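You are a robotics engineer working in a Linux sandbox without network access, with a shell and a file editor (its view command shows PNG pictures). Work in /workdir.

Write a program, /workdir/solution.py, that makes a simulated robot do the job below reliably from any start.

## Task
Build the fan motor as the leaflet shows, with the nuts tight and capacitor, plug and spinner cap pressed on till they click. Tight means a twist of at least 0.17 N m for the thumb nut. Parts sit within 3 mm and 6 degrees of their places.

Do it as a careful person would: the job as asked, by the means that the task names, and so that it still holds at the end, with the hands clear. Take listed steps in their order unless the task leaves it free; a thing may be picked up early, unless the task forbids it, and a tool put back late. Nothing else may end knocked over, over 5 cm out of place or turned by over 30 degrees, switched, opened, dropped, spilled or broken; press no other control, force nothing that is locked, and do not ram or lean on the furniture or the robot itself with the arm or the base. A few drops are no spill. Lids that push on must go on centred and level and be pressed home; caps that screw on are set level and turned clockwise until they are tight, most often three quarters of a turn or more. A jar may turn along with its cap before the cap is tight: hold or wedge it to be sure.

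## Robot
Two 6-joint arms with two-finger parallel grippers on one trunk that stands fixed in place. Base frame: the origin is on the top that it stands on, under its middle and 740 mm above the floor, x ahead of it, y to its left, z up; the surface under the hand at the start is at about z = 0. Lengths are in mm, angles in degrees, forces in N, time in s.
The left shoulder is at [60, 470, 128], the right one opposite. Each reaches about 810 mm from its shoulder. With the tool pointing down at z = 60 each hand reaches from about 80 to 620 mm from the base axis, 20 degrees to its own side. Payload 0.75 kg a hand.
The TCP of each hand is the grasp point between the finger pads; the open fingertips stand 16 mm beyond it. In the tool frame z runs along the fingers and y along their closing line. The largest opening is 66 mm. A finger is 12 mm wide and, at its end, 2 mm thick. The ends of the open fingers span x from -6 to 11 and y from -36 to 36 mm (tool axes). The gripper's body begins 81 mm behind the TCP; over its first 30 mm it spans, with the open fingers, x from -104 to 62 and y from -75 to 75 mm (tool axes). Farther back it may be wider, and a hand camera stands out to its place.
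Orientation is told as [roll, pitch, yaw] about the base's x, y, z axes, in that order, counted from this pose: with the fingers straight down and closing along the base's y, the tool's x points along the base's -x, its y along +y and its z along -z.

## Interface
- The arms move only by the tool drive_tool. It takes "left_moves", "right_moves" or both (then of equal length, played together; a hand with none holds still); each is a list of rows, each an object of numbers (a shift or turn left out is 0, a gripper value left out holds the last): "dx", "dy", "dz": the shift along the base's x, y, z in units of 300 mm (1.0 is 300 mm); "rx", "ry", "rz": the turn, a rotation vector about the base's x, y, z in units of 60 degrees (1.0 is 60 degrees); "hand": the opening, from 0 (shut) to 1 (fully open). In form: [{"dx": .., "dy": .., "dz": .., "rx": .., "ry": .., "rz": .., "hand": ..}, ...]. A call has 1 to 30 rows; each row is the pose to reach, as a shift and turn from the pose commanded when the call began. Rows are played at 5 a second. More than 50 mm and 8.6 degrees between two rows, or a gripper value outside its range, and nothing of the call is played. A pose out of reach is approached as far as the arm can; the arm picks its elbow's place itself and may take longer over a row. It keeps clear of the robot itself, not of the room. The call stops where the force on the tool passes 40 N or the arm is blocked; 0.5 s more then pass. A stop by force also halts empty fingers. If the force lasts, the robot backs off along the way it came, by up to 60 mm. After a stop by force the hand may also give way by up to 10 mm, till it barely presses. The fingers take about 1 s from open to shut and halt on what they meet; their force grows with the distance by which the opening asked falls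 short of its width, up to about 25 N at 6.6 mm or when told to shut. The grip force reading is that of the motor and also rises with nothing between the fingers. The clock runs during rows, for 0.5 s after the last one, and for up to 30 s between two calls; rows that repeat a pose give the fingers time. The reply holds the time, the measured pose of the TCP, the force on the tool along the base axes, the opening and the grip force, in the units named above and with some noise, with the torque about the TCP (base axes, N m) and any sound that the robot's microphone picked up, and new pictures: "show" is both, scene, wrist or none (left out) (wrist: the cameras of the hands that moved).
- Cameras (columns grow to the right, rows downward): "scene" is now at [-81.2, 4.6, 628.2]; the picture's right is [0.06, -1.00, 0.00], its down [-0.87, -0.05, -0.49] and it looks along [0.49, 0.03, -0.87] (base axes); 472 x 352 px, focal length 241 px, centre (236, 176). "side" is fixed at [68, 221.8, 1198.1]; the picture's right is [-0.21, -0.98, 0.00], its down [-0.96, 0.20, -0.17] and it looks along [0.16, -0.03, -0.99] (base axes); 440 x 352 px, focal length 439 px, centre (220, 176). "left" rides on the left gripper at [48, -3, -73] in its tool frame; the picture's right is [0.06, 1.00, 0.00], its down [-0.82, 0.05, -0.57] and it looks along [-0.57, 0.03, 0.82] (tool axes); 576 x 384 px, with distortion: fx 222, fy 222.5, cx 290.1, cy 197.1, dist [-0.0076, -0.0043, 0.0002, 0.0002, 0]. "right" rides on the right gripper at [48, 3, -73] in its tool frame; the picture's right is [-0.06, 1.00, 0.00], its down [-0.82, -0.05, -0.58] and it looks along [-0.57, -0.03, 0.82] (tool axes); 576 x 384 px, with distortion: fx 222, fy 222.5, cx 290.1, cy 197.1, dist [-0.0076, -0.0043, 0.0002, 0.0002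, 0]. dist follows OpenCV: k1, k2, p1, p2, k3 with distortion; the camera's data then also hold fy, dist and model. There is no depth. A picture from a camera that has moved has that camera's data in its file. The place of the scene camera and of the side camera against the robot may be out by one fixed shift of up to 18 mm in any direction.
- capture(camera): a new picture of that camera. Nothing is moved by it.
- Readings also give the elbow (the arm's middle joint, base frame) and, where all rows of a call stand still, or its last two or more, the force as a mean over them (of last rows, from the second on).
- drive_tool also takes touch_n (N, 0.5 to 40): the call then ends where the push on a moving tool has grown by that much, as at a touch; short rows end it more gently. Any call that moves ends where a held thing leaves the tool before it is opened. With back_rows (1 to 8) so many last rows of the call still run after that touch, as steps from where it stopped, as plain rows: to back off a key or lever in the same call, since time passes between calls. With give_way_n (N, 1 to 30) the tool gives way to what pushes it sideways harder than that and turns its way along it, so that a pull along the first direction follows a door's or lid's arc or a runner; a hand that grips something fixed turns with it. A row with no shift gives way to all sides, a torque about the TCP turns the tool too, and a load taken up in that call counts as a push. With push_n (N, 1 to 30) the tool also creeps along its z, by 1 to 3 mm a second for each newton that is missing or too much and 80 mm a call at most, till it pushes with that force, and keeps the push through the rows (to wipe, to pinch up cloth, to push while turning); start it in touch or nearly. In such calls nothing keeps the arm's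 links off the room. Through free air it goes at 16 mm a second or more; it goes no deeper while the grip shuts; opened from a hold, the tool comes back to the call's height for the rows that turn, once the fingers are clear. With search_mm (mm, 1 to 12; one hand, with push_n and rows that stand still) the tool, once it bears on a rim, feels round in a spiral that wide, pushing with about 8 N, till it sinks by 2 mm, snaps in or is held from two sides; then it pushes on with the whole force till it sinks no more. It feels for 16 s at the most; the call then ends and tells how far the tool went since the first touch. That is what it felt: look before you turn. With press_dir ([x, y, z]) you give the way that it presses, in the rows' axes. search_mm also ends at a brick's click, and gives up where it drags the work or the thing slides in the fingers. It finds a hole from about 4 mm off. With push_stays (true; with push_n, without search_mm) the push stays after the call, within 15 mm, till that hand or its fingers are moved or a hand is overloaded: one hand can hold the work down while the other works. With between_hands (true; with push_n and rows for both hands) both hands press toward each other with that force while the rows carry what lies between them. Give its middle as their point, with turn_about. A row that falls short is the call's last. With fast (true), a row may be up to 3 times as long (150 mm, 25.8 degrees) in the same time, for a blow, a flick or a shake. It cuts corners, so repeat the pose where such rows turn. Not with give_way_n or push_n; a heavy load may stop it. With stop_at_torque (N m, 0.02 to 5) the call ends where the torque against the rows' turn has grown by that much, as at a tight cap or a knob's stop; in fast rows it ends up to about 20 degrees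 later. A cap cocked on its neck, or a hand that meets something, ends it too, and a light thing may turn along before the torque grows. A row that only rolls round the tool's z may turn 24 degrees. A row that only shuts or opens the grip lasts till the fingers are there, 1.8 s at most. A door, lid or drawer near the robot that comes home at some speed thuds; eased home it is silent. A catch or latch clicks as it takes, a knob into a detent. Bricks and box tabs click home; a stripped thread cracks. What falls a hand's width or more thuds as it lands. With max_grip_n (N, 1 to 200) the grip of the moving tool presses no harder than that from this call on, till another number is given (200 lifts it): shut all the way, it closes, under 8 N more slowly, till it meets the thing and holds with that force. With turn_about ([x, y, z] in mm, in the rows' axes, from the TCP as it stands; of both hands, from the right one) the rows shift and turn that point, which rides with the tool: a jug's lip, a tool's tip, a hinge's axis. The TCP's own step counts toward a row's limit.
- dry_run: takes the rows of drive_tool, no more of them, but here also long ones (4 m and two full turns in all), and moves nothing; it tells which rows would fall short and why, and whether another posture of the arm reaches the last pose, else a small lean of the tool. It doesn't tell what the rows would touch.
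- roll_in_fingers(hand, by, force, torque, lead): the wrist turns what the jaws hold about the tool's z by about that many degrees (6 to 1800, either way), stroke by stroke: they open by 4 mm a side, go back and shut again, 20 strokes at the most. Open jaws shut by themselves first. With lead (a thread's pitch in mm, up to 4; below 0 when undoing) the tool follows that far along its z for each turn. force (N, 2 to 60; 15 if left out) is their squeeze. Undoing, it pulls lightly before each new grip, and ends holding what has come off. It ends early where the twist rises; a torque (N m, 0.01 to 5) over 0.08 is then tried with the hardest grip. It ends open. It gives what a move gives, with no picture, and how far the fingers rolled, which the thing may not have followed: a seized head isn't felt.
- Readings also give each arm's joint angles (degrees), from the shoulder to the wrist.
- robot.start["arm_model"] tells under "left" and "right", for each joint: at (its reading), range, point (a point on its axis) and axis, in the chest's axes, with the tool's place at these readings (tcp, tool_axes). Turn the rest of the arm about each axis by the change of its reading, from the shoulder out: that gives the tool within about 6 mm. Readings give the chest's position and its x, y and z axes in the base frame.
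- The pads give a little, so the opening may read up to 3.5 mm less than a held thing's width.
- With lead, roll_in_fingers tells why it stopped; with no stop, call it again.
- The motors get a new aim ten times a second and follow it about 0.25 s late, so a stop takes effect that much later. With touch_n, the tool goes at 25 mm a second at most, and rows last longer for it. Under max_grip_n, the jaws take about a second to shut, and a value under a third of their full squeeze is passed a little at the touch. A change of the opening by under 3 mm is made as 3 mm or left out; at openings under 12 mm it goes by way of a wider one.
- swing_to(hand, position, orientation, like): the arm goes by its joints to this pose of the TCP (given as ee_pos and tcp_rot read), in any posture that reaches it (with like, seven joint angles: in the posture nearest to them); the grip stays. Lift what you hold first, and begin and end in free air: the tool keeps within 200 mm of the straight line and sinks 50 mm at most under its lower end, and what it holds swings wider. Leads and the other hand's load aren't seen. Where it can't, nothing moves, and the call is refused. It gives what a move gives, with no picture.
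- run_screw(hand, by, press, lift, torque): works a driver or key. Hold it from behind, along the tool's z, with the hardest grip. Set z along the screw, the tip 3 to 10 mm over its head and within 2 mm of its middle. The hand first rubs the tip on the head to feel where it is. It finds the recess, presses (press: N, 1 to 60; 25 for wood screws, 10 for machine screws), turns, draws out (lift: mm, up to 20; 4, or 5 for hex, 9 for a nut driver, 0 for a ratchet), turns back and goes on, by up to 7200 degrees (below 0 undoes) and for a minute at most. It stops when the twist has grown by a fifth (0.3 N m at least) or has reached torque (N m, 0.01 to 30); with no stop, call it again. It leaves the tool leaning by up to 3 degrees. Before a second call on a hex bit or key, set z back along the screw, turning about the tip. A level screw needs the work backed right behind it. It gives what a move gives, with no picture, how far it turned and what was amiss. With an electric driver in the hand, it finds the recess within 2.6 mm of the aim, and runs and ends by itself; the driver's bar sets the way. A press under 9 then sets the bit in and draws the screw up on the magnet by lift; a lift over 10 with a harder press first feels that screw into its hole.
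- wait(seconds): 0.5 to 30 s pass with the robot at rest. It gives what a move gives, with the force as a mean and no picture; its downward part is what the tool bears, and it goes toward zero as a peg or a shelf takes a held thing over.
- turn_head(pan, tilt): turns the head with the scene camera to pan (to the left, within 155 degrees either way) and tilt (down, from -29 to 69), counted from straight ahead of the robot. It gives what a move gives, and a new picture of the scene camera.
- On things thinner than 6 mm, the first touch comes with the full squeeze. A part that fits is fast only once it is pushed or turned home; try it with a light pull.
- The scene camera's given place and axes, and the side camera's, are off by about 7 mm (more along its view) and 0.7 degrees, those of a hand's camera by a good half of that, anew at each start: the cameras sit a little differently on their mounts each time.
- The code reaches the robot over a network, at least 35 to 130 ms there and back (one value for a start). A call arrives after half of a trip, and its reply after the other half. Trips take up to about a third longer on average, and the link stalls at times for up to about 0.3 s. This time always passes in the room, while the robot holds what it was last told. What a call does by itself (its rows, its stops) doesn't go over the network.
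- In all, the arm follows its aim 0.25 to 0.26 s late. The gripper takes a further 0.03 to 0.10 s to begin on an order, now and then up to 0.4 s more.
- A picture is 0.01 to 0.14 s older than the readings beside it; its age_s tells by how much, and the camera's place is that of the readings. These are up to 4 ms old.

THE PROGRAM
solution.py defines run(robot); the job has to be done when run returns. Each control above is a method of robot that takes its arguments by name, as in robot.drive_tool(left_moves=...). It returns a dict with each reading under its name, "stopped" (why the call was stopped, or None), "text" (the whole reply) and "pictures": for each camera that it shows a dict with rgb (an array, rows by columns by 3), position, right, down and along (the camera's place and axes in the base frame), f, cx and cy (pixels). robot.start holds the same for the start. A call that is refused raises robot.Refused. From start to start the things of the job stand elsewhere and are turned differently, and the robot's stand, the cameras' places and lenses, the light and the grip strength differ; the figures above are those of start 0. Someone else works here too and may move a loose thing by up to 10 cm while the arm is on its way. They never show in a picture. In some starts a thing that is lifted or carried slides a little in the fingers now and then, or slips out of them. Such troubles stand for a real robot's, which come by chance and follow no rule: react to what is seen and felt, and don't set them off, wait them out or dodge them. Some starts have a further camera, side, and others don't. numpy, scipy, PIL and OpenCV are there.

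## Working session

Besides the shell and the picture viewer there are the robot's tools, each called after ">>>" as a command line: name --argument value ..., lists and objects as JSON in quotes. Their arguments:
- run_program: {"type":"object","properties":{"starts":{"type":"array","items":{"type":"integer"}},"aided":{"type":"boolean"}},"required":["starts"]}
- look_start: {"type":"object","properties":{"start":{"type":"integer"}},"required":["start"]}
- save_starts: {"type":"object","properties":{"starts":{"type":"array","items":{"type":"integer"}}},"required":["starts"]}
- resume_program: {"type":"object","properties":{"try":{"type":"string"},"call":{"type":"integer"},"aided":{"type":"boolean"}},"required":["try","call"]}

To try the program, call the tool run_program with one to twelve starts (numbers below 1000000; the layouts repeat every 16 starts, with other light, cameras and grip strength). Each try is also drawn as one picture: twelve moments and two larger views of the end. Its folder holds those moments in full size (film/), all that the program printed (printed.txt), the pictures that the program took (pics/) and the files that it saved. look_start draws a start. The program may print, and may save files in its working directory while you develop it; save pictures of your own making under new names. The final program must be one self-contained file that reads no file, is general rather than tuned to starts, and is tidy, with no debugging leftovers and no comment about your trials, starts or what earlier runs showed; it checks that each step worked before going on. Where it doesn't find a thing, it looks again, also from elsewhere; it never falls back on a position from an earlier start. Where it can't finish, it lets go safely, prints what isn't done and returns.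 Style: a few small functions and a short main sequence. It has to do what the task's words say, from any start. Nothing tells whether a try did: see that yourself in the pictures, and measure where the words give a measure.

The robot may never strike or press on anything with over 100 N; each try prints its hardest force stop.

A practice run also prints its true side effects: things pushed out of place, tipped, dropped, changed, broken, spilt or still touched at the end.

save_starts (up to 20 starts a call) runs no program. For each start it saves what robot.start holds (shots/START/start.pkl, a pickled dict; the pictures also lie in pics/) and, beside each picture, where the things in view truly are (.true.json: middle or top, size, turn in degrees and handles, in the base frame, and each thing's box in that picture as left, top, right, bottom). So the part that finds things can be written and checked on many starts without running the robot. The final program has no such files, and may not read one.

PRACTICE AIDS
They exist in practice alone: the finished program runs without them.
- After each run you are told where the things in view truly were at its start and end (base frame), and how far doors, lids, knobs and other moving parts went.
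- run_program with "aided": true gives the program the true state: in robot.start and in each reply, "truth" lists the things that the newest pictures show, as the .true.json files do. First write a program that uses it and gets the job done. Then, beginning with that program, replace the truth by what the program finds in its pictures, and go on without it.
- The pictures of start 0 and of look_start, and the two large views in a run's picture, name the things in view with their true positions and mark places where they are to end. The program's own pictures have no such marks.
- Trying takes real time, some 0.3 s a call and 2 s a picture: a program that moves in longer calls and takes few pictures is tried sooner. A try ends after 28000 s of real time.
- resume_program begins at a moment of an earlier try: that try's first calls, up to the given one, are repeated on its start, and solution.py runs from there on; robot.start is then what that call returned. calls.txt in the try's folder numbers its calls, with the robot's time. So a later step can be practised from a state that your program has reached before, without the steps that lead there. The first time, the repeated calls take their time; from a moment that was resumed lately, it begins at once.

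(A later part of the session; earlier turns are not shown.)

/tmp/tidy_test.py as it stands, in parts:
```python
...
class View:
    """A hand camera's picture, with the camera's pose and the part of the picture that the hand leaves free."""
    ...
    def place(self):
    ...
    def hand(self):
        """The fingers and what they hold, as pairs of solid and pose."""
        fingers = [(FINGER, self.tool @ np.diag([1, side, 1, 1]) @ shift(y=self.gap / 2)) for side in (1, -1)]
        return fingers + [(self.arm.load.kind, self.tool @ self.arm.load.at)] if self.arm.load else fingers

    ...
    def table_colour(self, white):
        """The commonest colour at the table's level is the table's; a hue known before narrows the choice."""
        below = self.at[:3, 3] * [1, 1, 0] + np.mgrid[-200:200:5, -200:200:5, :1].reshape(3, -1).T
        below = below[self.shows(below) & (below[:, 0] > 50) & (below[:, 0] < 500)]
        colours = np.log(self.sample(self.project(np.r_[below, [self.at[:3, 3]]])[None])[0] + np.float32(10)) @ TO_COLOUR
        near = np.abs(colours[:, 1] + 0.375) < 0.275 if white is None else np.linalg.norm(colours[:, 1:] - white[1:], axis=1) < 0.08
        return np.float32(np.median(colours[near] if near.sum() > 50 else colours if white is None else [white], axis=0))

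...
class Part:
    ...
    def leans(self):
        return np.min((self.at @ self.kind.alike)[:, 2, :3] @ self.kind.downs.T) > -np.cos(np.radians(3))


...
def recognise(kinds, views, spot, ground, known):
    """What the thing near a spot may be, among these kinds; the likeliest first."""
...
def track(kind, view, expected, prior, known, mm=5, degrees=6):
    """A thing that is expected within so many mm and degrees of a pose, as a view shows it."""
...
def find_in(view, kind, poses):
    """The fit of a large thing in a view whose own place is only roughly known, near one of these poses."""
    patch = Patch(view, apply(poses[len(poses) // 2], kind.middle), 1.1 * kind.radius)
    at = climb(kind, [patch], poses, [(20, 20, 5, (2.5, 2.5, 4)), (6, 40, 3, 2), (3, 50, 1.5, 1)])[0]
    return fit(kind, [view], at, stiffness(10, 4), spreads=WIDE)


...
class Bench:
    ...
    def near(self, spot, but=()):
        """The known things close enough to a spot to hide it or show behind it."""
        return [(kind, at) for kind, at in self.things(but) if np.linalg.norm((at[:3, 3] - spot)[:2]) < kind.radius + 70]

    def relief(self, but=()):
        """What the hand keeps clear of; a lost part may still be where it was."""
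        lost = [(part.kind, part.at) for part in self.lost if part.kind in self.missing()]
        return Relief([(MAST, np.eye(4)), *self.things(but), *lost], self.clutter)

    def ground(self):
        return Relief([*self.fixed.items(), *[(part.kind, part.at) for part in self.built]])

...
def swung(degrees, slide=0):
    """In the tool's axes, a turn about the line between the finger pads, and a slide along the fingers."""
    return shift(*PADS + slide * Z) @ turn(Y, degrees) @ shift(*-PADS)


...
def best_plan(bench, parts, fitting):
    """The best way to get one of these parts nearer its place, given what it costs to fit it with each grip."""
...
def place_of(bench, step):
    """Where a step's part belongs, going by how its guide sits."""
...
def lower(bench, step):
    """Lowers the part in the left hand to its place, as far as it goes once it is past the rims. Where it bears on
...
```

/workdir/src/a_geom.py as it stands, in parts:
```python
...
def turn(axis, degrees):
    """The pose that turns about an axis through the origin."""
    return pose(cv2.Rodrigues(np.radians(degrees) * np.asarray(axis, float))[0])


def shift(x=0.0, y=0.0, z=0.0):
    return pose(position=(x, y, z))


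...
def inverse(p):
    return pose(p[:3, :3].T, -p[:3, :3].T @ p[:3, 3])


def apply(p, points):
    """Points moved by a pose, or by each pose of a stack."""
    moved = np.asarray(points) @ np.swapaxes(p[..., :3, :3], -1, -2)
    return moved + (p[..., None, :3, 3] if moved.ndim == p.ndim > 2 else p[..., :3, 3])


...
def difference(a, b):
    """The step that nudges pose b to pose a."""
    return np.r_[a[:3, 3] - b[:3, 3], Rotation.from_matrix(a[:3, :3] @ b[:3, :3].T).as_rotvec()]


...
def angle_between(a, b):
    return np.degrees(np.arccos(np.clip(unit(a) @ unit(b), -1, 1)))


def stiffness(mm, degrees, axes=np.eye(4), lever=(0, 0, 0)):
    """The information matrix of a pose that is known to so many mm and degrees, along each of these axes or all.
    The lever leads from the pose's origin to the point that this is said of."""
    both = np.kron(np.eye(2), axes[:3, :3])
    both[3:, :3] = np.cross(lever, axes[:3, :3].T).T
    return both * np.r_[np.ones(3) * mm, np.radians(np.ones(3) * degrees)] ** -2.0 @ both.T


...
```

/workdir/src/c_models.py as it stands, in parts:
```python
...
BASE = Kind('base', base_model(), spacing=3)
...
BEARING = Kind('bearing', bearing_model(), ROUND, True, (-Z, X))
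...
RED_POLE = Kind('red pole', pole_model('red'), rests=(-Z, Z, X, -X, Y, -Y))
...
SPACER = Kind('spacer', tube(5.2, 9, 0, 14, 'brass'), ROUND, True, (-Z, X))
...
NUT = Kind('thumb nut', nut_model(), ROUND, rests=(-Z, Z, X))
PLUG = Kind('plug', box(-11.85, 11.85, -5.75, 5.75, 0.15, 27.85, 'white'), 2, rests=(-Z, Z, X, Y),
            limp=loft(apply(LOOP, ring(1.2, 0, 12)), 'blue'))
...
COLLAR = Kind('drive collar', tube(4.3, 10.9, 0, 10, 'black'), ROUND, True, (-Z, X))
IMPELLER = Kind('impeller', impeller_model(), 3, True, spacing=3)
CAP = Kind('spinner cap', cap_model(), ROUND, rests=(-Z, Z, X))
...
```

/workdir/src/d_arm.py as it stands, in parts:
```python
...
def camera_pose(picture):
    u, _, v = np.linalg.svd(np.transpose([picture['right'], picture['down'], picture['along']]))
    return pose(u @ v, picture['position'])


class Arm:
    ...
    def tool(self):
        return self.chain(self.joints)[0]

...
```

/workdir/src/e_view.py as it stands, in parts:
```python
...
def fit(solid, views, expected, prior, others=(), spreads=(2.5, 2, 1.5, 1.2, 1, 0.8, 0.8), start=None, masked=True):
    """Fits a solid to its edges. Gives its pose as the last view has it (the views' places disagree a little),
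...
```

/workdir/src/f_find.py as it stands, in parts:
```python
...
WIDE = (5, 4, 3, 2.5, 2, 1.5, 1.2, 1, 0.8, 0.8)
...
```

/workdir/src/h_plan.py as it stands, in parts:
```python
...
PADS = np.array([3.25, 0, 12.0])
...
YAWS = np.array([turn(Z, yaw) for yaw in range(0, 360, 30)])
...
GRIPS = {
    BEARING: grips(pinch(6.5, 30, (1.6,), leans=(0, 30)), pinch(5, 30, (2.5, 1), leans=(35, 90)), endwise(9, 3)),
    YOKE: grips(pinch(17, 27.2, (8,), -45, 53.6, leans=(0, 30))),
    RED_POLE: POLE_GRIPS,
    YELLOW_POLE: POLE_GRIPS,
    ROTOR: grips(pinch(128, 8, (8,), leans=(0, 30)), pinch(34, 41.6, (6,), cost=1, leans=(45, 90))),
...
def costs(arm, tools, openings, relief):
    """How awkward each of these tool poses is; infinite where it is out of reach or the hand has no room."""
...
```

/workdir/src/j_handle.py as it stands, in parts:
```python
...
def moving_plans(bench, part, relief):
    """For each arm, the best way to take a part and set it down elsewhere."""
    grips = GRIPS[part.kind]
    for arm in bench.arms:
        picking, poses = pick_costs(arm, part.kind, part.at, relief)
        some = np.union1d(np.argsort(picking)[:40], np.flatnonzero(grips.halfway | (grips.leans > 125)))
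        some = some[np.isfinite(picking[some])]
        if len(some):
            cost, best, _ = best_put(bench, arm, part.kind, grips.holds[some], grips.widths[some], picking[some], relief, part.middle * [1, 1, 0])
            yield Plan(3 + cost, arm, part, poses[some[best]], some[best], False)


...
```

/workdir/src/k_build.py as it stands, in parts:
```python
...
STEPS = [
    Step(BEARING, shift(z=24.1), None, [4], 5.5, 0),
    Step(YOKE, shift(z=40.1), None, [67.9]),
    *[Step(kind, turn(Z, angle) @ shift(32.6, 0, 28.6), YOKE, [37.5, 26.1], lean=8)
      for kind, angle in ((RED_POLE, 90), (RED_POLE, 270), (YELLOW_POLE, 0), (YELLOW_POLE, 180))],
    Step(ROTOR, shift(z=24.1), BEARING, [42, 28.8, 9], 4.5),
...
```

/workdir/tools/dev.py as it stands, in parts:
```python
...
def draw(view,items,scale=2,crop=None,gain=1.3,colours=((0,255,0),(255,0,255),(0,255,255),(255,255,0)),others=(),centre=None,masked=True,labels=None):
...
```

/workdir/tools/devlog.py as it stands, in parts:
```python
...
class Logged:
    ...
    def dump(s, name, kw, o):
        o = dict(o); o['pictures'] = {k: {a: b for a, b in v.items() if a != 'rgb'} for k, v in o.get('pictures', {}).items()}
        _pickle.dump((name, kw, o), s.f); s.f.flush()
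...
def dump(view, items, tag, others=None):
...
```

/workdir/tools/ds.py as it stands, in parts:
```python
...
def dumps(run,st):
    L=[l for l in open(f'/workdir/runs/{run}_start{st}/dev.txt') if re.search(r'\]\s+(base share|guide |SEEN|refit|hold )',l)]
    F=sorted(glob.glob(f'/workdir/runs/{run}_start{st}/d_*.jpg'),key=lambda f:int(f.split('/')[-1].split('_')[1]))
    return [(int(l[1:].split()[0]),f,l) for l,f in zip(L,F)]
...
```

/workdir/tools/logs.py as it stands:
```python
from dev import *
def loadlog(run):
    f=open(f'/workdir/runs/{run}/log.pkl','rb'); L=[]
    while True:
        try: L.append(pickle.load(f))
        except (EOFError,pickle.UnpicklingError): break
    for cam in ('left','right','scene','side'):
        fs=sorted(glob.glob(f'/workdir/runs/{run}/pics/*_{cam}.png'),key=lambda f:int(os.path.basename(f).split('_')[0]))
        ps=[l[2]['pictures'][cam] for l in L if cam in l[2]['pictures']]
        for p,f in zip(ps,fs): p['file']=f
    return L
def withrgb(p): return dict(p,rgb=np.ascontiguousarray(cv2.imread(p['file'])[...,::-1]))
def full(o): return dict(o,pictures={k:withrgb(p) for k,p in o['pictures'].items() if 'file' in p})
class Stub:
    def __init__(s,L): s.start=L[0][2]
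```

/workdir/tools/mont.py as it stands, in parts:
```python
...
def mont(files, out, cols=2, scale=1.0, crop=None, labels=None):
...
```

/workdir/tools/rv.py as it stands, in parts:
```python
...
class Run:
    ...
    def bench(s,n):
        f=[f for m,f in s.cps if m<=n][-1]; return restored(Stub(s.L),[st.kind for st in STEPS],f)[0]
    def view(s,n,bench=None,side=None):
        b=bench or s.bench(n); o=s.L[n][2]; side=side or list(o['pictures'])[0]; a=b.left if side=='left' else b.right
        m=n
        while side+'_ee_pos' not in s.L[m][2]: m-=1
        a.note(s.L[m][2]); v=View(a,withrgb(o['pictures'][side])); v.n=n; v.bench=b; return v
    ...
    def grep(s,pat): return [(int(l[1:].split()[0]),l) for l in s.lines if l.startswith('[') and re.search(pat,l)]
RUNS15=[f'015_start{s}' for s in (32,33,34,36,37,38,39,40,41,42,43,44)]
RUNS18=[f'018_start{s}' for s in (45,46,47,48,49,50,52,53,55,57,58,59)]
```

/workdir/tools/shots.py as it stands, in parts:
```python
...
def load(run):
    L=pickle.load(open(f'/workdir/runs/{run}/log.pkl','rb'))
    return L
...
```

```bash
cd /workdir; ls shots; python3 - <<'E'
import json,glob
for s in (6,14,2,13,1):
    f=sorted(glob.glob(f'shots/{s}/pics/*scene.true.json'))
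    if not f: continue
    T=json.load(open(f[0])); T=T if isinstance(T,list) else T.get('things')
    print(s,[t for t in T if 'base' in json.dumps(t).lower()][:2])
E
grep -n "base" runs/024_start102/dev.txt | head -3; sed -n 40,80p tools/dev.py; cat tools/devlog.py | head -70
```

```text
0
1
10
11
12
13
14
15
16
17
2
20
21
22
24
25
26
29
30
4
5
6
7
8
9
6 []
14 []
2 []
13 []
1 []
59:[94 401s]    base share 0.38 len 4534 [ 0.09 -0.77  0.9  -0.05 -0.09  0.05]
66:[101 411s]    base share 0.41 len 4583 [ 0.21 -0.72  1.09 -0.07 -0.13  0.06]
78:[109 434s]    base share 0.48 len 1895 [ 0.11  0.32  0.53  0.16 -0.   -0.05]
                Q=apply(inverse(view.at),P); m=nn*view.lens[0,0]/Q[:,2:]; g=np.c_[m,-(m*Q[:,:2]).sum(1)/Q[:,2]]@view.at[:3,:3].T
                J=np.c_[np.array([np.sum(g*(d[idx]@at[:3,:3].T),1) for d in dP]).T.reshape(len(idx),n),g,np.cross(P-at[:3,3],g)]; ww=w*ln.clip(0,3)/3/sg**2
                H[np.ix_(cols,cols)]+=J.T@(J*ww[:,None]); b[cols]+=J.T@(ww*off); st.append((w.mean(),np.sqrt((w*off**2).sum()/w.sum())))
        x=np.linalg.solve(H,b)
        for i,k in enumerate(free): D[k]+=x[i]
        for v in range(len(sights)): sights[v][1]=nudged(sights[v][1],x[n+6*v:n+6*v+6])
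    sd=np.sqrt(np.diag(np.linalg.inv(H)))[:n]
    print(', '.join(f"{k}={D[k]:.2f}"+(f"(?{s:.1f})" if s>0.2 else '') for k,s in zip(free,sd)),'| w,rms',np.mean(st,0))
    return D


# ---- dev only
import pickle as _pickle, time as _time, traceback as _tb, glob as _glob, os as _os
cv2.setNumThreads(1)
class Logged:
    def __init__(s, robot):
        global _R
        _R = s; s.r = robot; s.start = robot.start; s.Refused = robot.Refused; s.f = open('log.pkl', 'wb'); s.n = 0; s.t = robot.start.get('time_s', 0); s.dump('start', {}, robot.start)
    def dump(s, name, kw, o):
        o = dict(o); o['pictures'] = {k: {a: b for a, b in v.items() if a != 'rgb'} for k, v in o.get('pictures', {}).items()}
        _pickle.dump((name, kw, o), s.f); s.f.flush()
    def __getattr__(s, name):
        def call(**kw):
            o = getattr(s.r, name)(**kw); s.n += 1; s.dump(name, kw, o); s.t = o.get('time_s', s.t); s.last = o
            if o.get('stopped') and 'as much as was asked' not in o['stopped']: log('   STOP', o['stopped'][:170])
            return o
        return call
_LOG = open('dev.txt', 'w') if not globals().get('OFFLINE') else None
_R = None
def log(*a):
    print(*([f'[{_R.n} {_R.t:.0f}s]'] if _R else []), *a, file=_LOG, flush=True)
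np.set_printoptions(precision=2, suppress=True, linewidth=220)
DEG = np.array([1, 1, 1, 57.2958, 57.2958, 57.2958])
def _kinds(): return {k.name: k for k in globals().values() if isinstance(k, Kind)}
def state_of(bench):
    parts = lambda L: [(p.kind.name, p.at, p.quality, p.evidence) for p in L]
    return dict(arms=[{k: v for k, v in vars(a).items() if k not in ('robot', 'reply', 'load')} for a in bench.arms], working=bench.working.side,
                fixed={k.name: v for k, v in bench.fixed.items()}, leaflets=parts(bench.leaflets), built=parts(bench.built), loose=parts(bench.loose), clutter=np.uint16(bench.clutter))
def checkpoint(bench, tag, **more):
    import zlib
    open(f'cp_{_R.n}_{tag}.z', 'wb').write(zlib.compress(_pickle.dumps(dict(state_of(bench), t=_R.t, **more))))
def restored(robot, needed, path):
    import zlib
    d = _pickle.loads(zlib.decompress(open(path, 'rb').read())); K = _kinds(); b = Bench.__new__(Bench); b.needed = collections.Counter(needed); b.arms = []
    for v in d['arms']:
        a = Arm.__new__(Arm); vars(a).update(v); a.robot = robot; a.load = None; a.reply = dict(robot.start, pictures={}); b.arms.append(a)
    b.arms = tuple(b.arms); b.left, b.right = b.arms; b.working = b.left if d['working'] == 'left' else b.right
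    b.bumps = 0; b.fixed = {K[k]: v for k, v in d['fixed'].items() if k in K}; b.leaflets, b.built, b.loose = ([Part(K[p[0]], *p[1:]) for p in d.get(k, [])] for k in ('leaflets', 'built', 'loose')); b.clutter = np.float32(d['clutter'])
    return b, d
_ND = [0]
def dump(view, items, tag, others=None):
    if _R is None: return
    _ND[0] += 1; s, a = items[0]; sc = 3 if s.radius < 40 else 2 if s.radius < 80 else 1.25
    im = cv2.resize(cv2.convertScaleAbs(view.image[..., ::-1], alpha=1.25), None, fx=sc, fy=sc, interpolation=cv2.INTER_CUBIC)
    idx = view.outline(s, a, view.hand[:2] if others is None else others, False)[0]; uv = (view.project(apply(a, s.points[idx])) + 0.5) * sc - 0.5
    for u, v in uv.clip(-99, 9999): cv2.circle(im, (int(u * 16), int(v * 16)), 7, (0, 255, 0), -1, cv2.LINE_AA, 4)
    c = np.median(uv, axis=0) if len(uv) else np.array([288, 192]) * sc
    im = np.ascontiguousarray(cv2.getRectSubPix(im, (400, 400), tuple(np.float64(c.round().clip(0, 2000) + .5)))[::-1, ::-1])
    cv2.putText(im, f'{_R.n} {tag} {s.name}', (4, 16), 0, .55, (255, 255, 255), 2); cv2.imwrite(f'd_{_ND[0]:03d}_{tag}.jpg', im)
_FP = {0: [340.1, 102.3], 1: [340.1, 100.8], 2: [342.8, 91.7], 4: [330.0, 128.9], 5: [353.8, 350.1], 6: [337.8, 108.3], 7: [308.3, 173.9], 8: [312.6, 167.1], 9: [311.7, 168.6], 10: [344.0, 86.4], 11: [345.8, 78.7], 12: [345.6, 235.8], 13: [342.3, 94.2], 14: [396.1, 470.5], 15: [339.5, 245.5], 16: [342.1, 94.5], 17: [270.8, 104.9], 20: [322.2, 147.7], 21: [300.5, 291.8], 22: [329.9, 129.5], 24: [302.6, 183.9], 25: [306.1, 178.6], 26: [327.2, 137.7], 29: [340.7, 99.3], 30: [289.6, 22.1]}
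def which(robot): return min(_FP, key=lambda s: np.linalg.norm(np.subtract(_FP[s], robot.start["left_ee_pos"][:2]))) % 16
def off_place(arm, place): return f"{difference(inverse(place) @ arm.tool @ arm.load.at, np.eye(4)) * DEG} push {arm.push}"
def off_truth(point):
    T = (getattr(_R, 'last', None) or {}).get('truth') or []
    T = T.get('things', []) if isinstance(T, dict) else T
    if not T: return ''
    t = min(T, key=lambda t: np.linalg.norm(np.subtract(t.get('centre', t.get('top')), point)))
    return f"TRUE {np.subtract(t.get('centre', t.get('top')), point).round(1)} tilt {t.get('tilt')}"
SPOIL = [0]
def spoil(step):
    a = RANDOM.uniform(0, 6.28); log('   spoiled by', SPOIL[0] * np.array([np.cos(a), np.sin(a)])) if SPOIL[0] else None
    return shift(SPOIL[0] * np.cos(a), SPOIL[0] * np.sin(a))
```

```bash
cd /workdir; cat > tools/jv.py <<'E'
# views of a tidy run, from the pictures' json files; each placed by the base
from rv import *
class FakeArm:
    def __init__(s,tool,mount,gap,white): s.t=tool; s.mount=mount; s.gap=gap; s.white=white; s.joints=np.zeros(6); s.offsets=np.zeros(6); s.load=None
    def chain(s,j): return (s.t,)
def jview(run,name,bench,gap=66,base=None,others=()):
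    p=json.load(open(f'/workdir/runs/{run}/pics/{name}.json')); p['rgb']=np.ascontiguousarray(cv2.imread(f'/workdir/runs/{run}/pics/{name}.png')[...,::-1])
    mount=bench.left.mount; a=FakeArm(camera_pose(p)@inverse(mount),mount,gap,None); v=View(a,p)
    base=bench.fixed[BASE] if base is None else base
    f=find_in(v,BASE,np.array([shift(x,y)@base for x in range(-36,37,6) for y in range(-36,37,6)]))
    f=fit(BASE,[v],f.at,stiffness(10,4),list(others) and [(k,f.at@inverse(base)@at) for k,at in others],spreads=WIDE)
    a.t=base@inverse(f.at)@a.t; v.place(); v.table=v.table_colour(None); v.share=f.share; v.moved=difference(f.at,base)*DEG
    return v
E
cat > tools/t118.py <<'E'
from jv import *
R=Run('024_start102'); n=[m for m,f in R.cps if f.endswith('_s8.z')][0]; b=R.bench(n)
print([p.kind.name for p in b.built], b.fixed[BASE][:3,3])
others=[(p.kind,p.at) for p in b.built]
V=[]
for nm,g in (('490',66),('491',66),('493',66),('494',66),('495',66),('496',66),('499',66),('503',66),('506',66)):
    v=jview('025_start118',nm+'_left',b,g,others=others); print(nm,'%.2f'%v.share,v.moved); V.append(v)
pickle.dump([(v.arm.t,v.gap) for v in V],open('view/t118.pkl','wb'))
mont([draw(v,[(BASE,b.fixed[BASE])]+others,1.5,300) for v in V],'view/m.png',3)
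E
time python3 tools/t118.py
```

```text
['bearing', 'stator yoke', 'red pole', 'red pole', 'yellow pole', 'yellow pole', 'rotor', 'spacer'] [319.62 129.78   0.  ]
490 0.45 [ 1.58  3.13 -7.76  0.72 -1.06 -3.01]
491 0.42 [ 0.05 -0.81 -9.76  0.31 -1.5  -3.15]
493 0.32 [ 6.21  1.16 -5.41  1.86 -3.81 -3.53]
494 0.50 [ 7.15  3.81 -7.42  0.66 -1.3  -3.23]
495 0.32 [  5.8   -5.64 -14.11   0.41  -1.62  -3.01]
496 0.43 [ 4.96 -1.42 -7.99  0.42 -1.15 -3.25]
499 0.46 [10.05 -0.34 -1.37  0.86 -0.67 -3.35]
503 0.47 [-0.53 10.2  -9.64  1.12 -0.66 -3.08]
506 0.34 [-3.37 -8.81 -5.66 -3.46 -1.67 -3.64]
real	0m4.938s
user	0m4.501s
sys	0m0.297s
```

View /workdir/view/m.png

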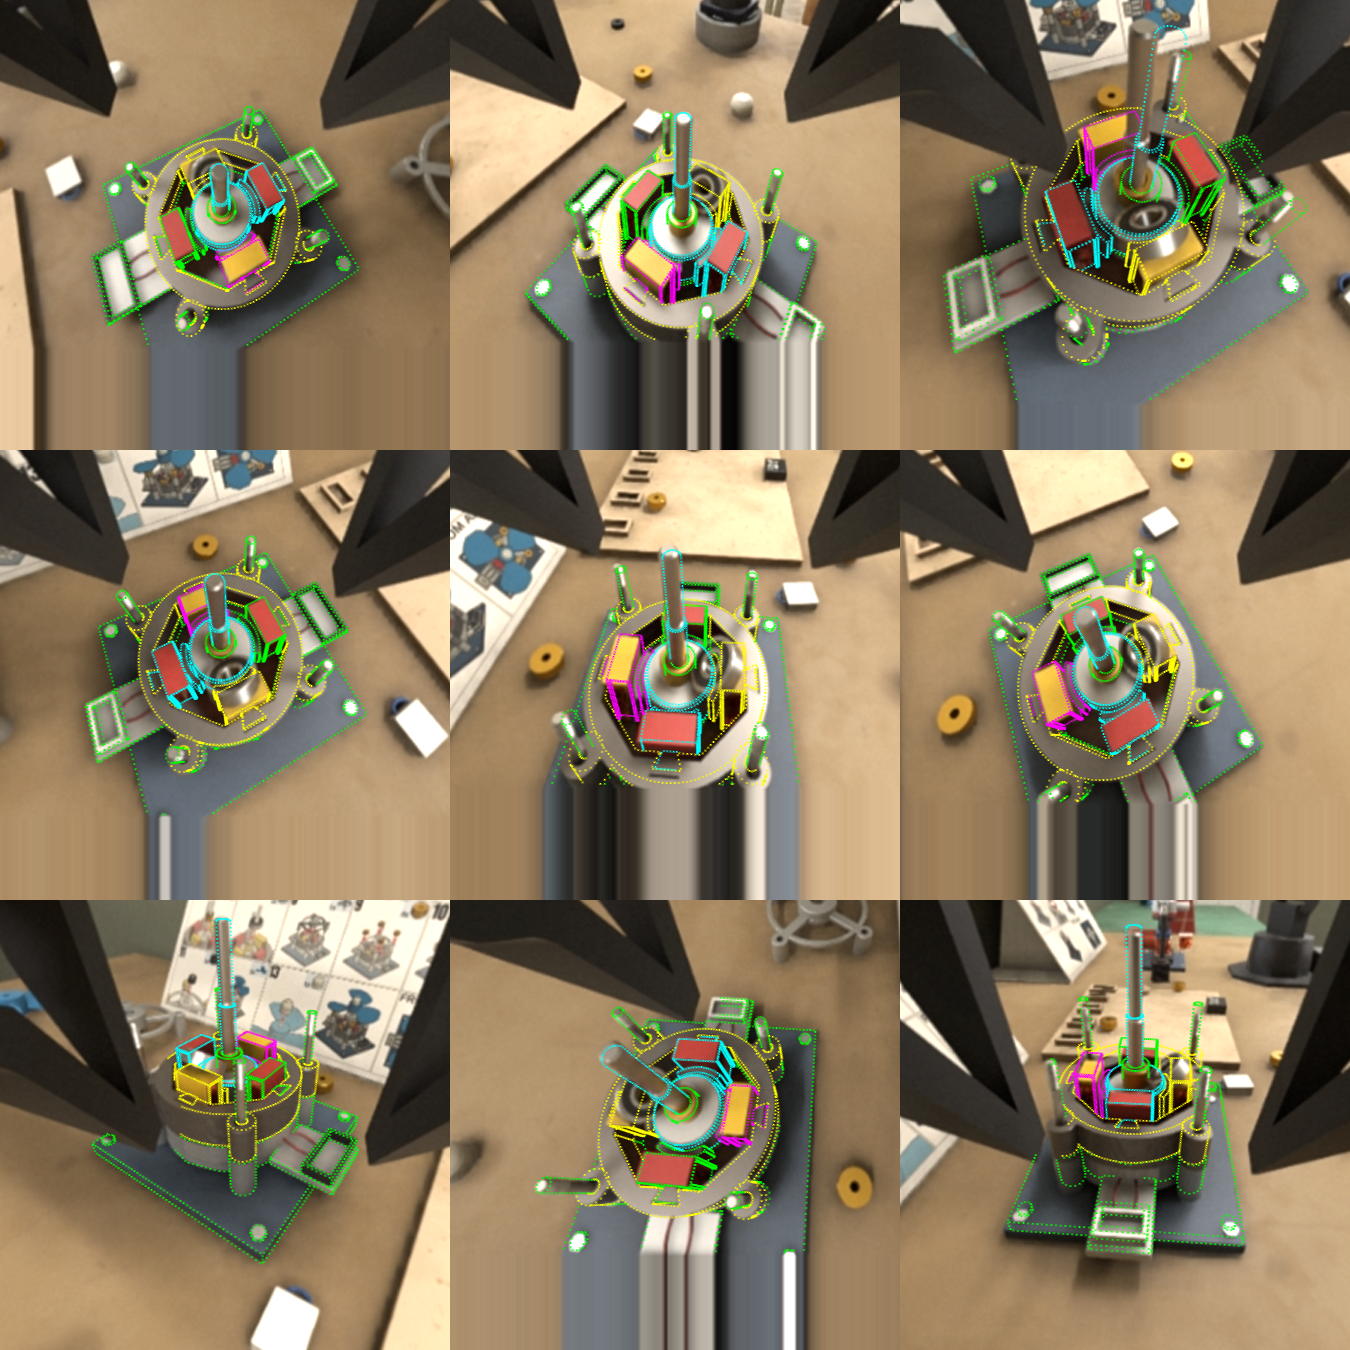

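```bash
cd /workdir; cat > tools/t118b.py <<'E'
from jv import *
R=Run('024_start102'); n=[m for m,f in R.cps if f.endswith('_s8.z')][0]; b=R.bench(n); b.lost=[]
others=[(p.kind,p.at) for p in b.built]
b.loose=[p for p in b.loose if p.kind is not BEARING]
V={nm:jview('025_start118',nm+'_left',b,66,others=others) for nm in ('490','491','494','495','496','499','503')}
base=b.fixed[BASE]; ground=b.ground()
allp=[]
for names in (('490','491'),('494','495','496'),tuple(V)):
    views=[V[k] for k in names]; t=time.time(); found=[]
    for r,c in ((24,6),(48,12)):
        for at in YAWS[::12//c]:
            spot=base[:3,3]+r*at[:3,0]
            ps=recognise([BEARING],views,spot,ground,b.near(spot))
            found+=ps[:1]
    found.sort(key=lambda p:-p.quality)
    print(names,'%.1fs'%(time.time()-t))
    for p in found[:6]: print('   q %.2f ev %.0f'%(p.quality,p.evidence),p.middle,'tilt %.0f'%angle_between(p.at[:3,2],Z))
    allp.append(found[0])
p=allp[-1]
mont([draw(v,[(BEARING,q.at) for q in allp],3,130) for v in V.values()],'view/m.png',4)
pickle.dump([q.at for q in allp],open('view/t118.pkl','wb'))
E
time python3 tools/t118b.py
```

```text
('490', '491') 6.6s
   q 0.94 ev 96 [262.69 113.44  28.86] tilt 75
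   q 0.87 ev 166 [298.32 131.91  84.26] tilt 147
   q 0.86 ev 102 [260.31 115.14  25.94] tilt 107
   q 0.77 ev 119 [299.37 132.16  85.47] tilt 24
   q 0.72 ev 97 [293.97 160.18  84.46] tilt 73
   q 0.58 ev 52 [326.75 178.25  81.54] tilt 90
('494', '495', '496') 6.7s
   q 0.65 ev 158 [297.29 132.34  82.32] tilt 138
   q 0.62 ev 118 [296.7  131.93  83.49] tilt 47
   q 0.54 ev 76 [315.32  74.07  65.79] tilt 64
   q 0.46 ev 14 [299.45 143.16  91.01] tilt 89
   q 0.44 ev 32 [289.74 163.26  82.04] tilt 91
   q 0.43 ev 38 [282.2  158.16  81.44] tilt 91
('490', '491', '494', '495', '496', '499', '503') 6.1s
   q 0.54 ev 93 [297.23 132.35  82.68] tilt 137
   q 0.44 ev 55 [367.84 125.62  79.43] tilt 83
   q 0.39 ev 9 [300.26 143.76  91.16] tilt 90
   q 0.39 ev 30 [289.45 162.77  81.74] tilt 91
   q 0.38 ev 8 [298.35 124.81  95.35] tilt 76
   q 0.37 ev 40 [367.23 124.16  80.81] tilt 86
real	0m23.749s
user	0m22.569s
sys	0m1.171s
```

View /workdir/view/m.png

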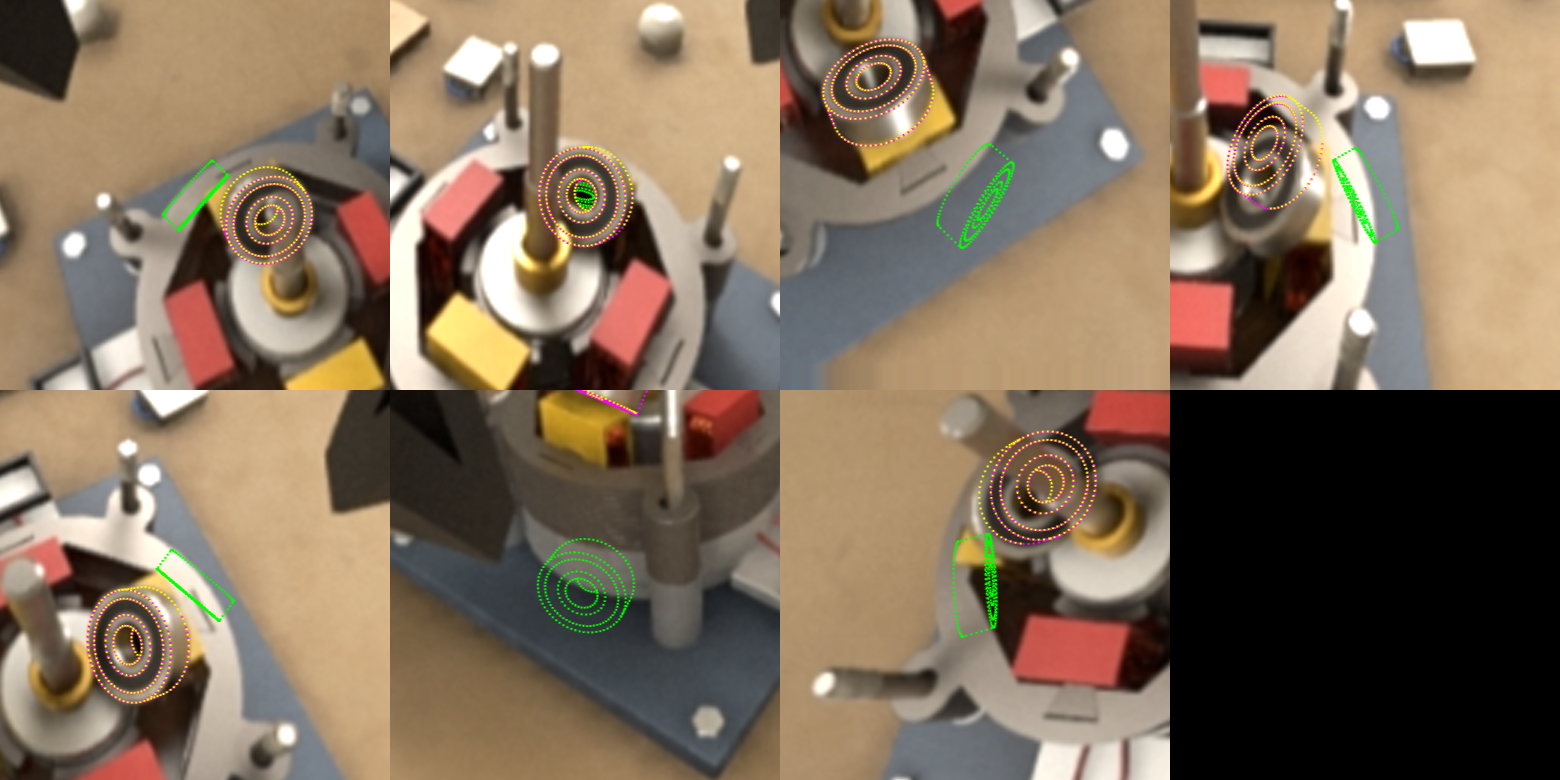

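```bash
cd /workdir; cat > tools/timp.py <<'E'
from jv import *
for s in (100,102,103,105,106,107,109,112,114,126,127):
    R=Run(f'024_start{s}'); H=R.grep('hold impeller'); S=R.grep('SEEN impeller')
    n=H[-1][0]; b=R.bench(n); v=R.view(n,b,'left'); arm=b.left
    grips=GRIPS[IMPELLER]; step=STEPS[17]; place=place_of(b,step)
    # the hold as planned, nearest to how the tool stands over the place
    c=[inverse(h) for h in grips.holds]
    cands=[(np.linalg.norm(difference(v.tool@h,shift(z=51.4)@place@a)*[1,1,1,30,30,30]),h,a) for h in c for a in IMPELLER.alike]
    _,h,a=min(cands,key=lambda x:x[0]); at=inverse(v.tool)@shift(z=51.4)@place@a
    expected=v.tool@at
    prior = stiffness((1.5, 0.4, 1), (3, 5, 1.5), v.tool, apply(v.tool, PADS) - expected[:3, 3])
    foot = apply(expected, IMPELLER.hull)[:, 2].min()
    others = v.hand[:2] + [(kind, x) for kind, x in b.near(expected[:3, 3]) if apply(x, kind.hull)[:, 2].max() > foot]
    out=[]
    for spin in (0,-3,3,-6,6,-9,9):
        best=max((fit(IMPELLER,[v],v.tool@swung(0,sl)@at@turn(Z,spin),prior,others,masked=False) for sl in (0,-3.5,3.5)),key=lambda f:f.share)
        out.append('%+d:%.2f(%.1f)'%(spin,best.share,(difference(best.at,expected)*DEG)[5]))
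    print(s,S[-1][1].split('[')[-1],' '.join(out),flush=True)
E
time python3 tools/timp.py
```

```text
100 -0.69 -0.34  0.1   0.53  0.77  1.93] sits  +0:0.40(0.5) -3:0.39(0.5) +3:0.40(0.5) -6:0.15(-5.2) +6:0.14(5.4) -9:0.14(-7.9) +9:0.13(8.5)
102  0.49 -0.27  0.17  0.55  0.57  1.58] sits  +0:0.09(-0.2) -3:0.11(-3.3) +3:0.09(3.6) -6:0.12(-5.8) +6:0.08(6.4) -9:0.09(-8.6) +9:0.09(8.9)
103  0.4  -0.02 -0.03  0.62  0.11  4.6 ] sits  +0:0.17(0.4) -3:0.15(-3.0) +3:0.39(4.7) -6:0.15(-5.9) +6:0.38(4.7) -9:0.14(-9.2) +9:0.18(7.2)
105 -0.15 -0.85  0.03  0.17 -0.92 -0.07] sits  +0:0.43(2.1) -3:0.16(-2.5) +3:0.43(2.1) -6:0.16(-5.9) +6:0.21(3.5) -9:0.15(-8.8) +9:0.16(8.1)
106  0.11  0.85 -0.44  0.16  0.28 -0.05] sits  +0:0.51(0.2) -3:0.51(0.2) +3:0.51(0.2) -6:0.23(-5.3) +6:0.21(5.1) -9:0.19(-8.5) +9:0.20(8.3)
107 -0.1   0.31 -0.43  0.95  0.39 -0.09] sits  +0:0.35(-0.2) -3:0.34(-0.2) +3:0.35(-0.2) -6:0.14(-5.1) +6:0.14(5.7) -9:0.13(-8.3) +9:0.13(8.2)
109  0.39 -0.47  0.02  0.4   0.59  3.85] sits  +0:0.22(0.5) -3:0.18(-3.5) +3:0.46(3.8) -6:0.16(-5.2) +6:0.45(3.9) -9:0.15(-8.7) +9:0.19(7.0)
112  0.12 -0.51  0.13  0.18 -0.07 -0.19] sits  +0:0.42(0.5) -3:0.18(-1.8) +3:0.42(0.5) -6:0.17(-5.6) +6:0.18(5.5) -9:0.15(-8.7) +9:0.14(8.2)
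114 -0.25 -0.38 -0.41  0.45 -0.87  1.42] sits  +0:0.45(-0.2) -3:0.45(-0.2) +3:0.45(-0.1) -6:0.18(-6.1) +6:0.18(6.3) -9:0.15(-7.8) +9:0.18(9.1)
126  0.5   0.48 -0.   -0.69 -1.22  3.05] sits  +0:0.52(0.4) -3:0.46(0.3) +3:0.52(0.4) -6:0.22(-6.4) +6:0.19(4.5) -9:0.21(-9.1) +9:0.20(8.8)
127 -0.53 -0.85  0.3  -0.62  0.11  0.39] sits  +0:0.37(0.2) -3:0.22(-0.7) +3:0.30(0.2) -6:0.17(-5.5) +6:0.16(6.1) -9:0.16(-8.7) +9:0.15(8.0)
real	0m8.460s
user	0m8.307s
sys	0m0.141s
```

```bash
cd /workdir; cat > tools/t118c.py <<'E'
from jv import *
R=Run('024_start102'); n=[m for m,f in R.cps if f.endswith('_s8.z')][0]; b=R.bench(n); b.lost=[]
others=[(p.kind,p.at) for p in b.built]
b.loose=[p for p in b.loose if p.kind is not BEARING]
V={nm:jview('025_start118',nm+'_left',b,66,others=others) for nm in ('490','491','494','496','499','503','506')}
base=b.fixed[BASE]; ground=b.ground()
views=[V[k] for k in ('490','491','494','496')]
for kind in (BEARING,NUT,COLLAR,SPACER,CAP,RED_POLE,PLUG):
    found=[]
    for r,c in ((24,6),(48,12)):
        for at in YAWS[::12//c]:
            spot=base[:3,3]+r*at[:3,0]
            found+=recognise([kind],views,spot,ground,b.near(spot))[:1]
    found.sort(key=lambda p:-p.evidence)
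    for p in found[:3]:
        print(kind.name,'q %.2f ev %.0f'%(p.quality,p.evidence),p.middle,'tilt %.0f'%angle_between(p.at[:3,2],Z),np.array([track(kind,v,p.at,stiffness(3,5),b.near(p.middle),2,3).quality for v in V.values()]),flush=True)
    if kind is BEARING:
        p=found[0]; b.loose.append(p); grips=GRIPS[kind]; step=STEPS[8]; place=place_of(b,step)
        fitting = costs(b.left, (place @ kind.alike)[:, None] @ grips.holds, grips.widths + 7, b.relief(but=[p])).min(axis=0)
        fitting = np.where(grips.leans <= step.lean, fitting + grips.leans / 12, np.inf)
        print('fitting with it lying there',costs(b.left, (place @ kind.alike)[:, None] @ grips.holds, grips.widths + 7, b.relief()).min(axis=0)[grips.leans<=15].min())
        plan=best_plan(b,[p],fitting-fitting.min()); print('PLAN',plan.cost,plan.arm.side,plan.direct,grips.leans[plan.grip],grips.widths[plan.grip],angle_between((plan.at @ grips.holds[plan.grip])[:3, 2], -Z))
        b.loose.remove(p)
E
time python3 tools/t118c.py
```

```text
bearing q 0.85 ev 243 [297.11 132.31  84.04] tilt 138 [0.84 0.88 0.78 0.86 0.65 0.81 0.66]
bearing q 0.52 ev 65 [314.19  67.06  39.33] tilt 116 [ 0.44  0.56  0.42  0.63  0.05 -0.    0.  ]
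bearing q 0.51 ev 55 [319.28 176.17  79.86] tilt 90 [ 0.2   0.79  0.28  0.43  0.18  0.15 -0.1 ]
fitting with it lying there 0.18410791719782596
 plans [1.35]
PLAN 1.3499926273701917 left True 0.0 30 42.2025875713701
thumb nut q 0.19 ev 1 [297.23 139.05  91.03] tilt 95 [ 0.11 -0.02  0.1  -0.02 -0.07  0.02 -0.09]
thumb nut q 0.19 ev 0 [334.75 136.32  85.82] tilt 93 [-0.03  0.12  0.07  0.25  0.19  0.    0.02]
thumb nut q 0.17 ev 0 [316.51 101.53  86.86] tilt 0 [-0.21 -0.17 -0.22  0.05  0.21 -0.26 -0.23]
drive collar q 0.70 ev 102 [299.   131.75  84.99] tilt 0 [0.83 0.74 0.46 0.7  0.09 0.74 0.33]
drive collar q 0.49 ev 34 [345.14 181.82  59.63] tilt 86 [0.32 0.43 0.15 0.77 0.36 0.28 0.01]
drive collar q 0.43 ev 22 [318.48 176.38  75.11] tilt 90 [ 0.21  0.62  0.28  0.48 -0.16  0.13 -0.02]
spacer q 0.43 ev 19 [350.7  135.54  86.44] tilt 95 [ 0.54  0.49  0.39  0.58 -0.19  0.45  0.42]
spacer q 0.33 ev 4 [303.1  140.22  79.93] tilt 87 [ 0.17  0.06 -0.06  0.01 -0.02  0.2   0.02]
spacer q 0.18 ev 1 [313.47 100.98  88.33] tilt 90 [-0.18 -0.2  -0.06  0.19  0.07 -0.16  0.23]
spinner cap q 0.48 ev 44 [281.35  95.84  78.64] tilt 83 [ 0.53  0.36  0.56  0.44 -0.21  0.36 -0.23]
spinner cap q 0.48 ev 40 [283.32  93.82  80.64] tilt 83 [ 0.61  0.42  0.55  0.68 -0.2   0.31 -0.25]
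spinner cap q 0.41 ev 28 [299.5  132.21  89.81] tilt 20 [0.63 0.4  0.22 0.42 0.05 0.6  0.01]
red pole q 0.37 ev 29 [291.92 136.13  96.17] tilt 24 [ 0.18  0.15  0.19  0.26 -0.05  0.11  0.04]
red pole q 0.31 ev 11 [292.5  134.03  95.67] tilt 23 [ 0.2   0.13  0.14  0.24 -0.04  0.09 -0.  ]
red pole q 0.10 ev 0 [310.79  85.24  87.25] tilt 96 [-0.03 -0.16  0.13  0.12 -0.09 -0.14 -0.24]
plug q 0.39 ev 20 [325.07  69.06  40.  ] tilt 150 [ 0.43  0.73  0.58  0.65 -0.03  0.26  0.  ]
plug q 0.33 ev 20 [290.21  96.55  81.46] tilt 162 [ 0.5   0.41  0.54  0.45 -0.12  0.41 -0.08]
plug q 0.34 ev 18 [288.3   96.45  81.19] tilt 180 [ 0.46  0.41  0.48  0.55 -0.02  0.33 -0.13]
real	0m47.782s
user	0m46.406s
sys	0m1.368s
```

```bash
cd /workdir; cat > tools/timp2.py <<'E'
from jv import *
ims=[];labs=[]
for s,ref in ((142,'024_start126'),(130,'024_start114'),(125,'024_start109')):
    R=Run(ref); n=[m for m,f in R.cps if f.endswith('_s17.z')][0]; b=R.bench(n); base=b.fixed[BASE]
    others=[(p.kind,p.at) for p in b.built]
    fs=sorted(glob.glob(f'/workdir/runs/025_start{s}/pics/*_left.png'),key=lambda f:int(os.path.basename(f).split('_')[0]))[-12:]
    for f in fs:
        nm=os.path.basename(f)[:-4]; p=json.load(open(f[:-4]+'.json'))
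        if np.linalg.norm(np.subtract(p['position'][:2],base[:2,3]))>75 or p['position'][2]<200: print(s,nm,'elsewhere'); continue
        v=jview(f'025_start{s}',nm,b,41,others=others)
        best=max(((fit(IMPELLER,[v],base@shift(z=126.7+h)@turn(Z,a),stiffness((3,3,8),(2,2,3)),v.hand[:2],spreads=WIDE),h) for h in (0,15,45,52) for a in range(-16,17,4)),key=lambda x:x[0].share)[0]
        d=difference(inverse(base@shift(z=126.7))@best.at,np.eye(4))*DEG
        print(s,nm,'base %.2f imp %.2f'%(v.share,best.share),d,flush=True)
        ims.append(draw(v,[(IMPELLER,best.at),(BASE,base)],0.7)); labs.append(f'{s} {nm} {d[5]:.1f}')
mont(ims,'view/m.png',4,labels=labs)
E
time python3 tools/timp2.py
```

```text
142 1228_left elsewhere
142 1235_left elsewhere
142 1237_left base 0.11 imp 0.07 [-0.88  0.71 11.62  1.31  0.74 16.46]
142 1242_left base 0.07 imp 0.10 [ 0.69 -0.69  0.66 -0.59 -1.01 10.21]
142 1249_left base 0.10 imp 0.09 [ 2.65 -3.58 -1.51 -2.09 -0.32 13.67]
142 1259_left base 0.15 imp 0.46 [ -0.8    2.83 -15.09  -0.87  -0.3    6.42]
142 1277_left elsewhere
142 1283_left elsewhere
142 1285_left base 0.07 imp 0.07 [-0.94  0.96 15.98  0.08 -0.12 12.97]
142 1292_left base 0.07 imp 0.17 [ 1.04  4.55 18.83  0.13  2.53 10.4 ]
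142 1298_left base 0.05 imp 0.09 [-0.5  -0.86 45.65 -0.04  0.86 -9.56]
142 1307_left base 0.10 imp 0.08 [ 0.23  0.   54.65 -0.95  1.41 -7.13]
130 964_left elsewhere
130 970_left elsewhere
130 972_left base 0.15 imp 0.09 [ 0.77 -1.02 15.24  0.62  0.55 -1.61]
130 981_left base 0.14 imp 0.08 [ 1.01 -0.1  53.32  1.95  0.44 11.32]
130 983_left elsewhere
130 989_left elsewhere
130 991_left base 0.08 imp 0.08 [-1.59  1.53 11.37 -0.37  1.9  -8.33]
130 1001_left base 0.07 imp 0.10 [ 0.69 -1.14 51.87 -0.34  0.07  4.88]
130 1023_left elsewhere
130 1027_left elsewhere
130 1029_left base 0.13 imp 0.08 [ -1.07  -0.3   -3.29   1.03  -1.2  -17.65]
130 1041_left base 0.11 imp 0.10 [-1.08 -0.88 -2.53 -0.42 -0.69 13.65]
125 917_left elsewhere
125 922_left elsewhere
125 925_left base 0.12 imp 0.08 [  0.38   1.17  44.83   1.12  -0.5  -12.36]
125 934_left elsewhere
125 936_left elsewhere
125 940_left elsewhere
125 943_left base 0.11 imp 0.07 [  0.25  -0.5   14.4    0.7   -0.53 -15.82]
125 952_left base 0.05 imp 0.09 [-0.79  0.37 45.93  0.02 -0.22 12.73]
125 954_left elsewhere
125 960_left elsewhere
125 962_left base 0.06 imp 0.09 [  1.83   0.88  -0.24  -0.03  -1.21 -15.88]
125 971_left base 0.10 imp 0.24 [-3.09  2.71 -5.54 -0.21 -3.93 10.38]
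real	0m44.077s
user	0m43.810s
sys	0m0.244s
```

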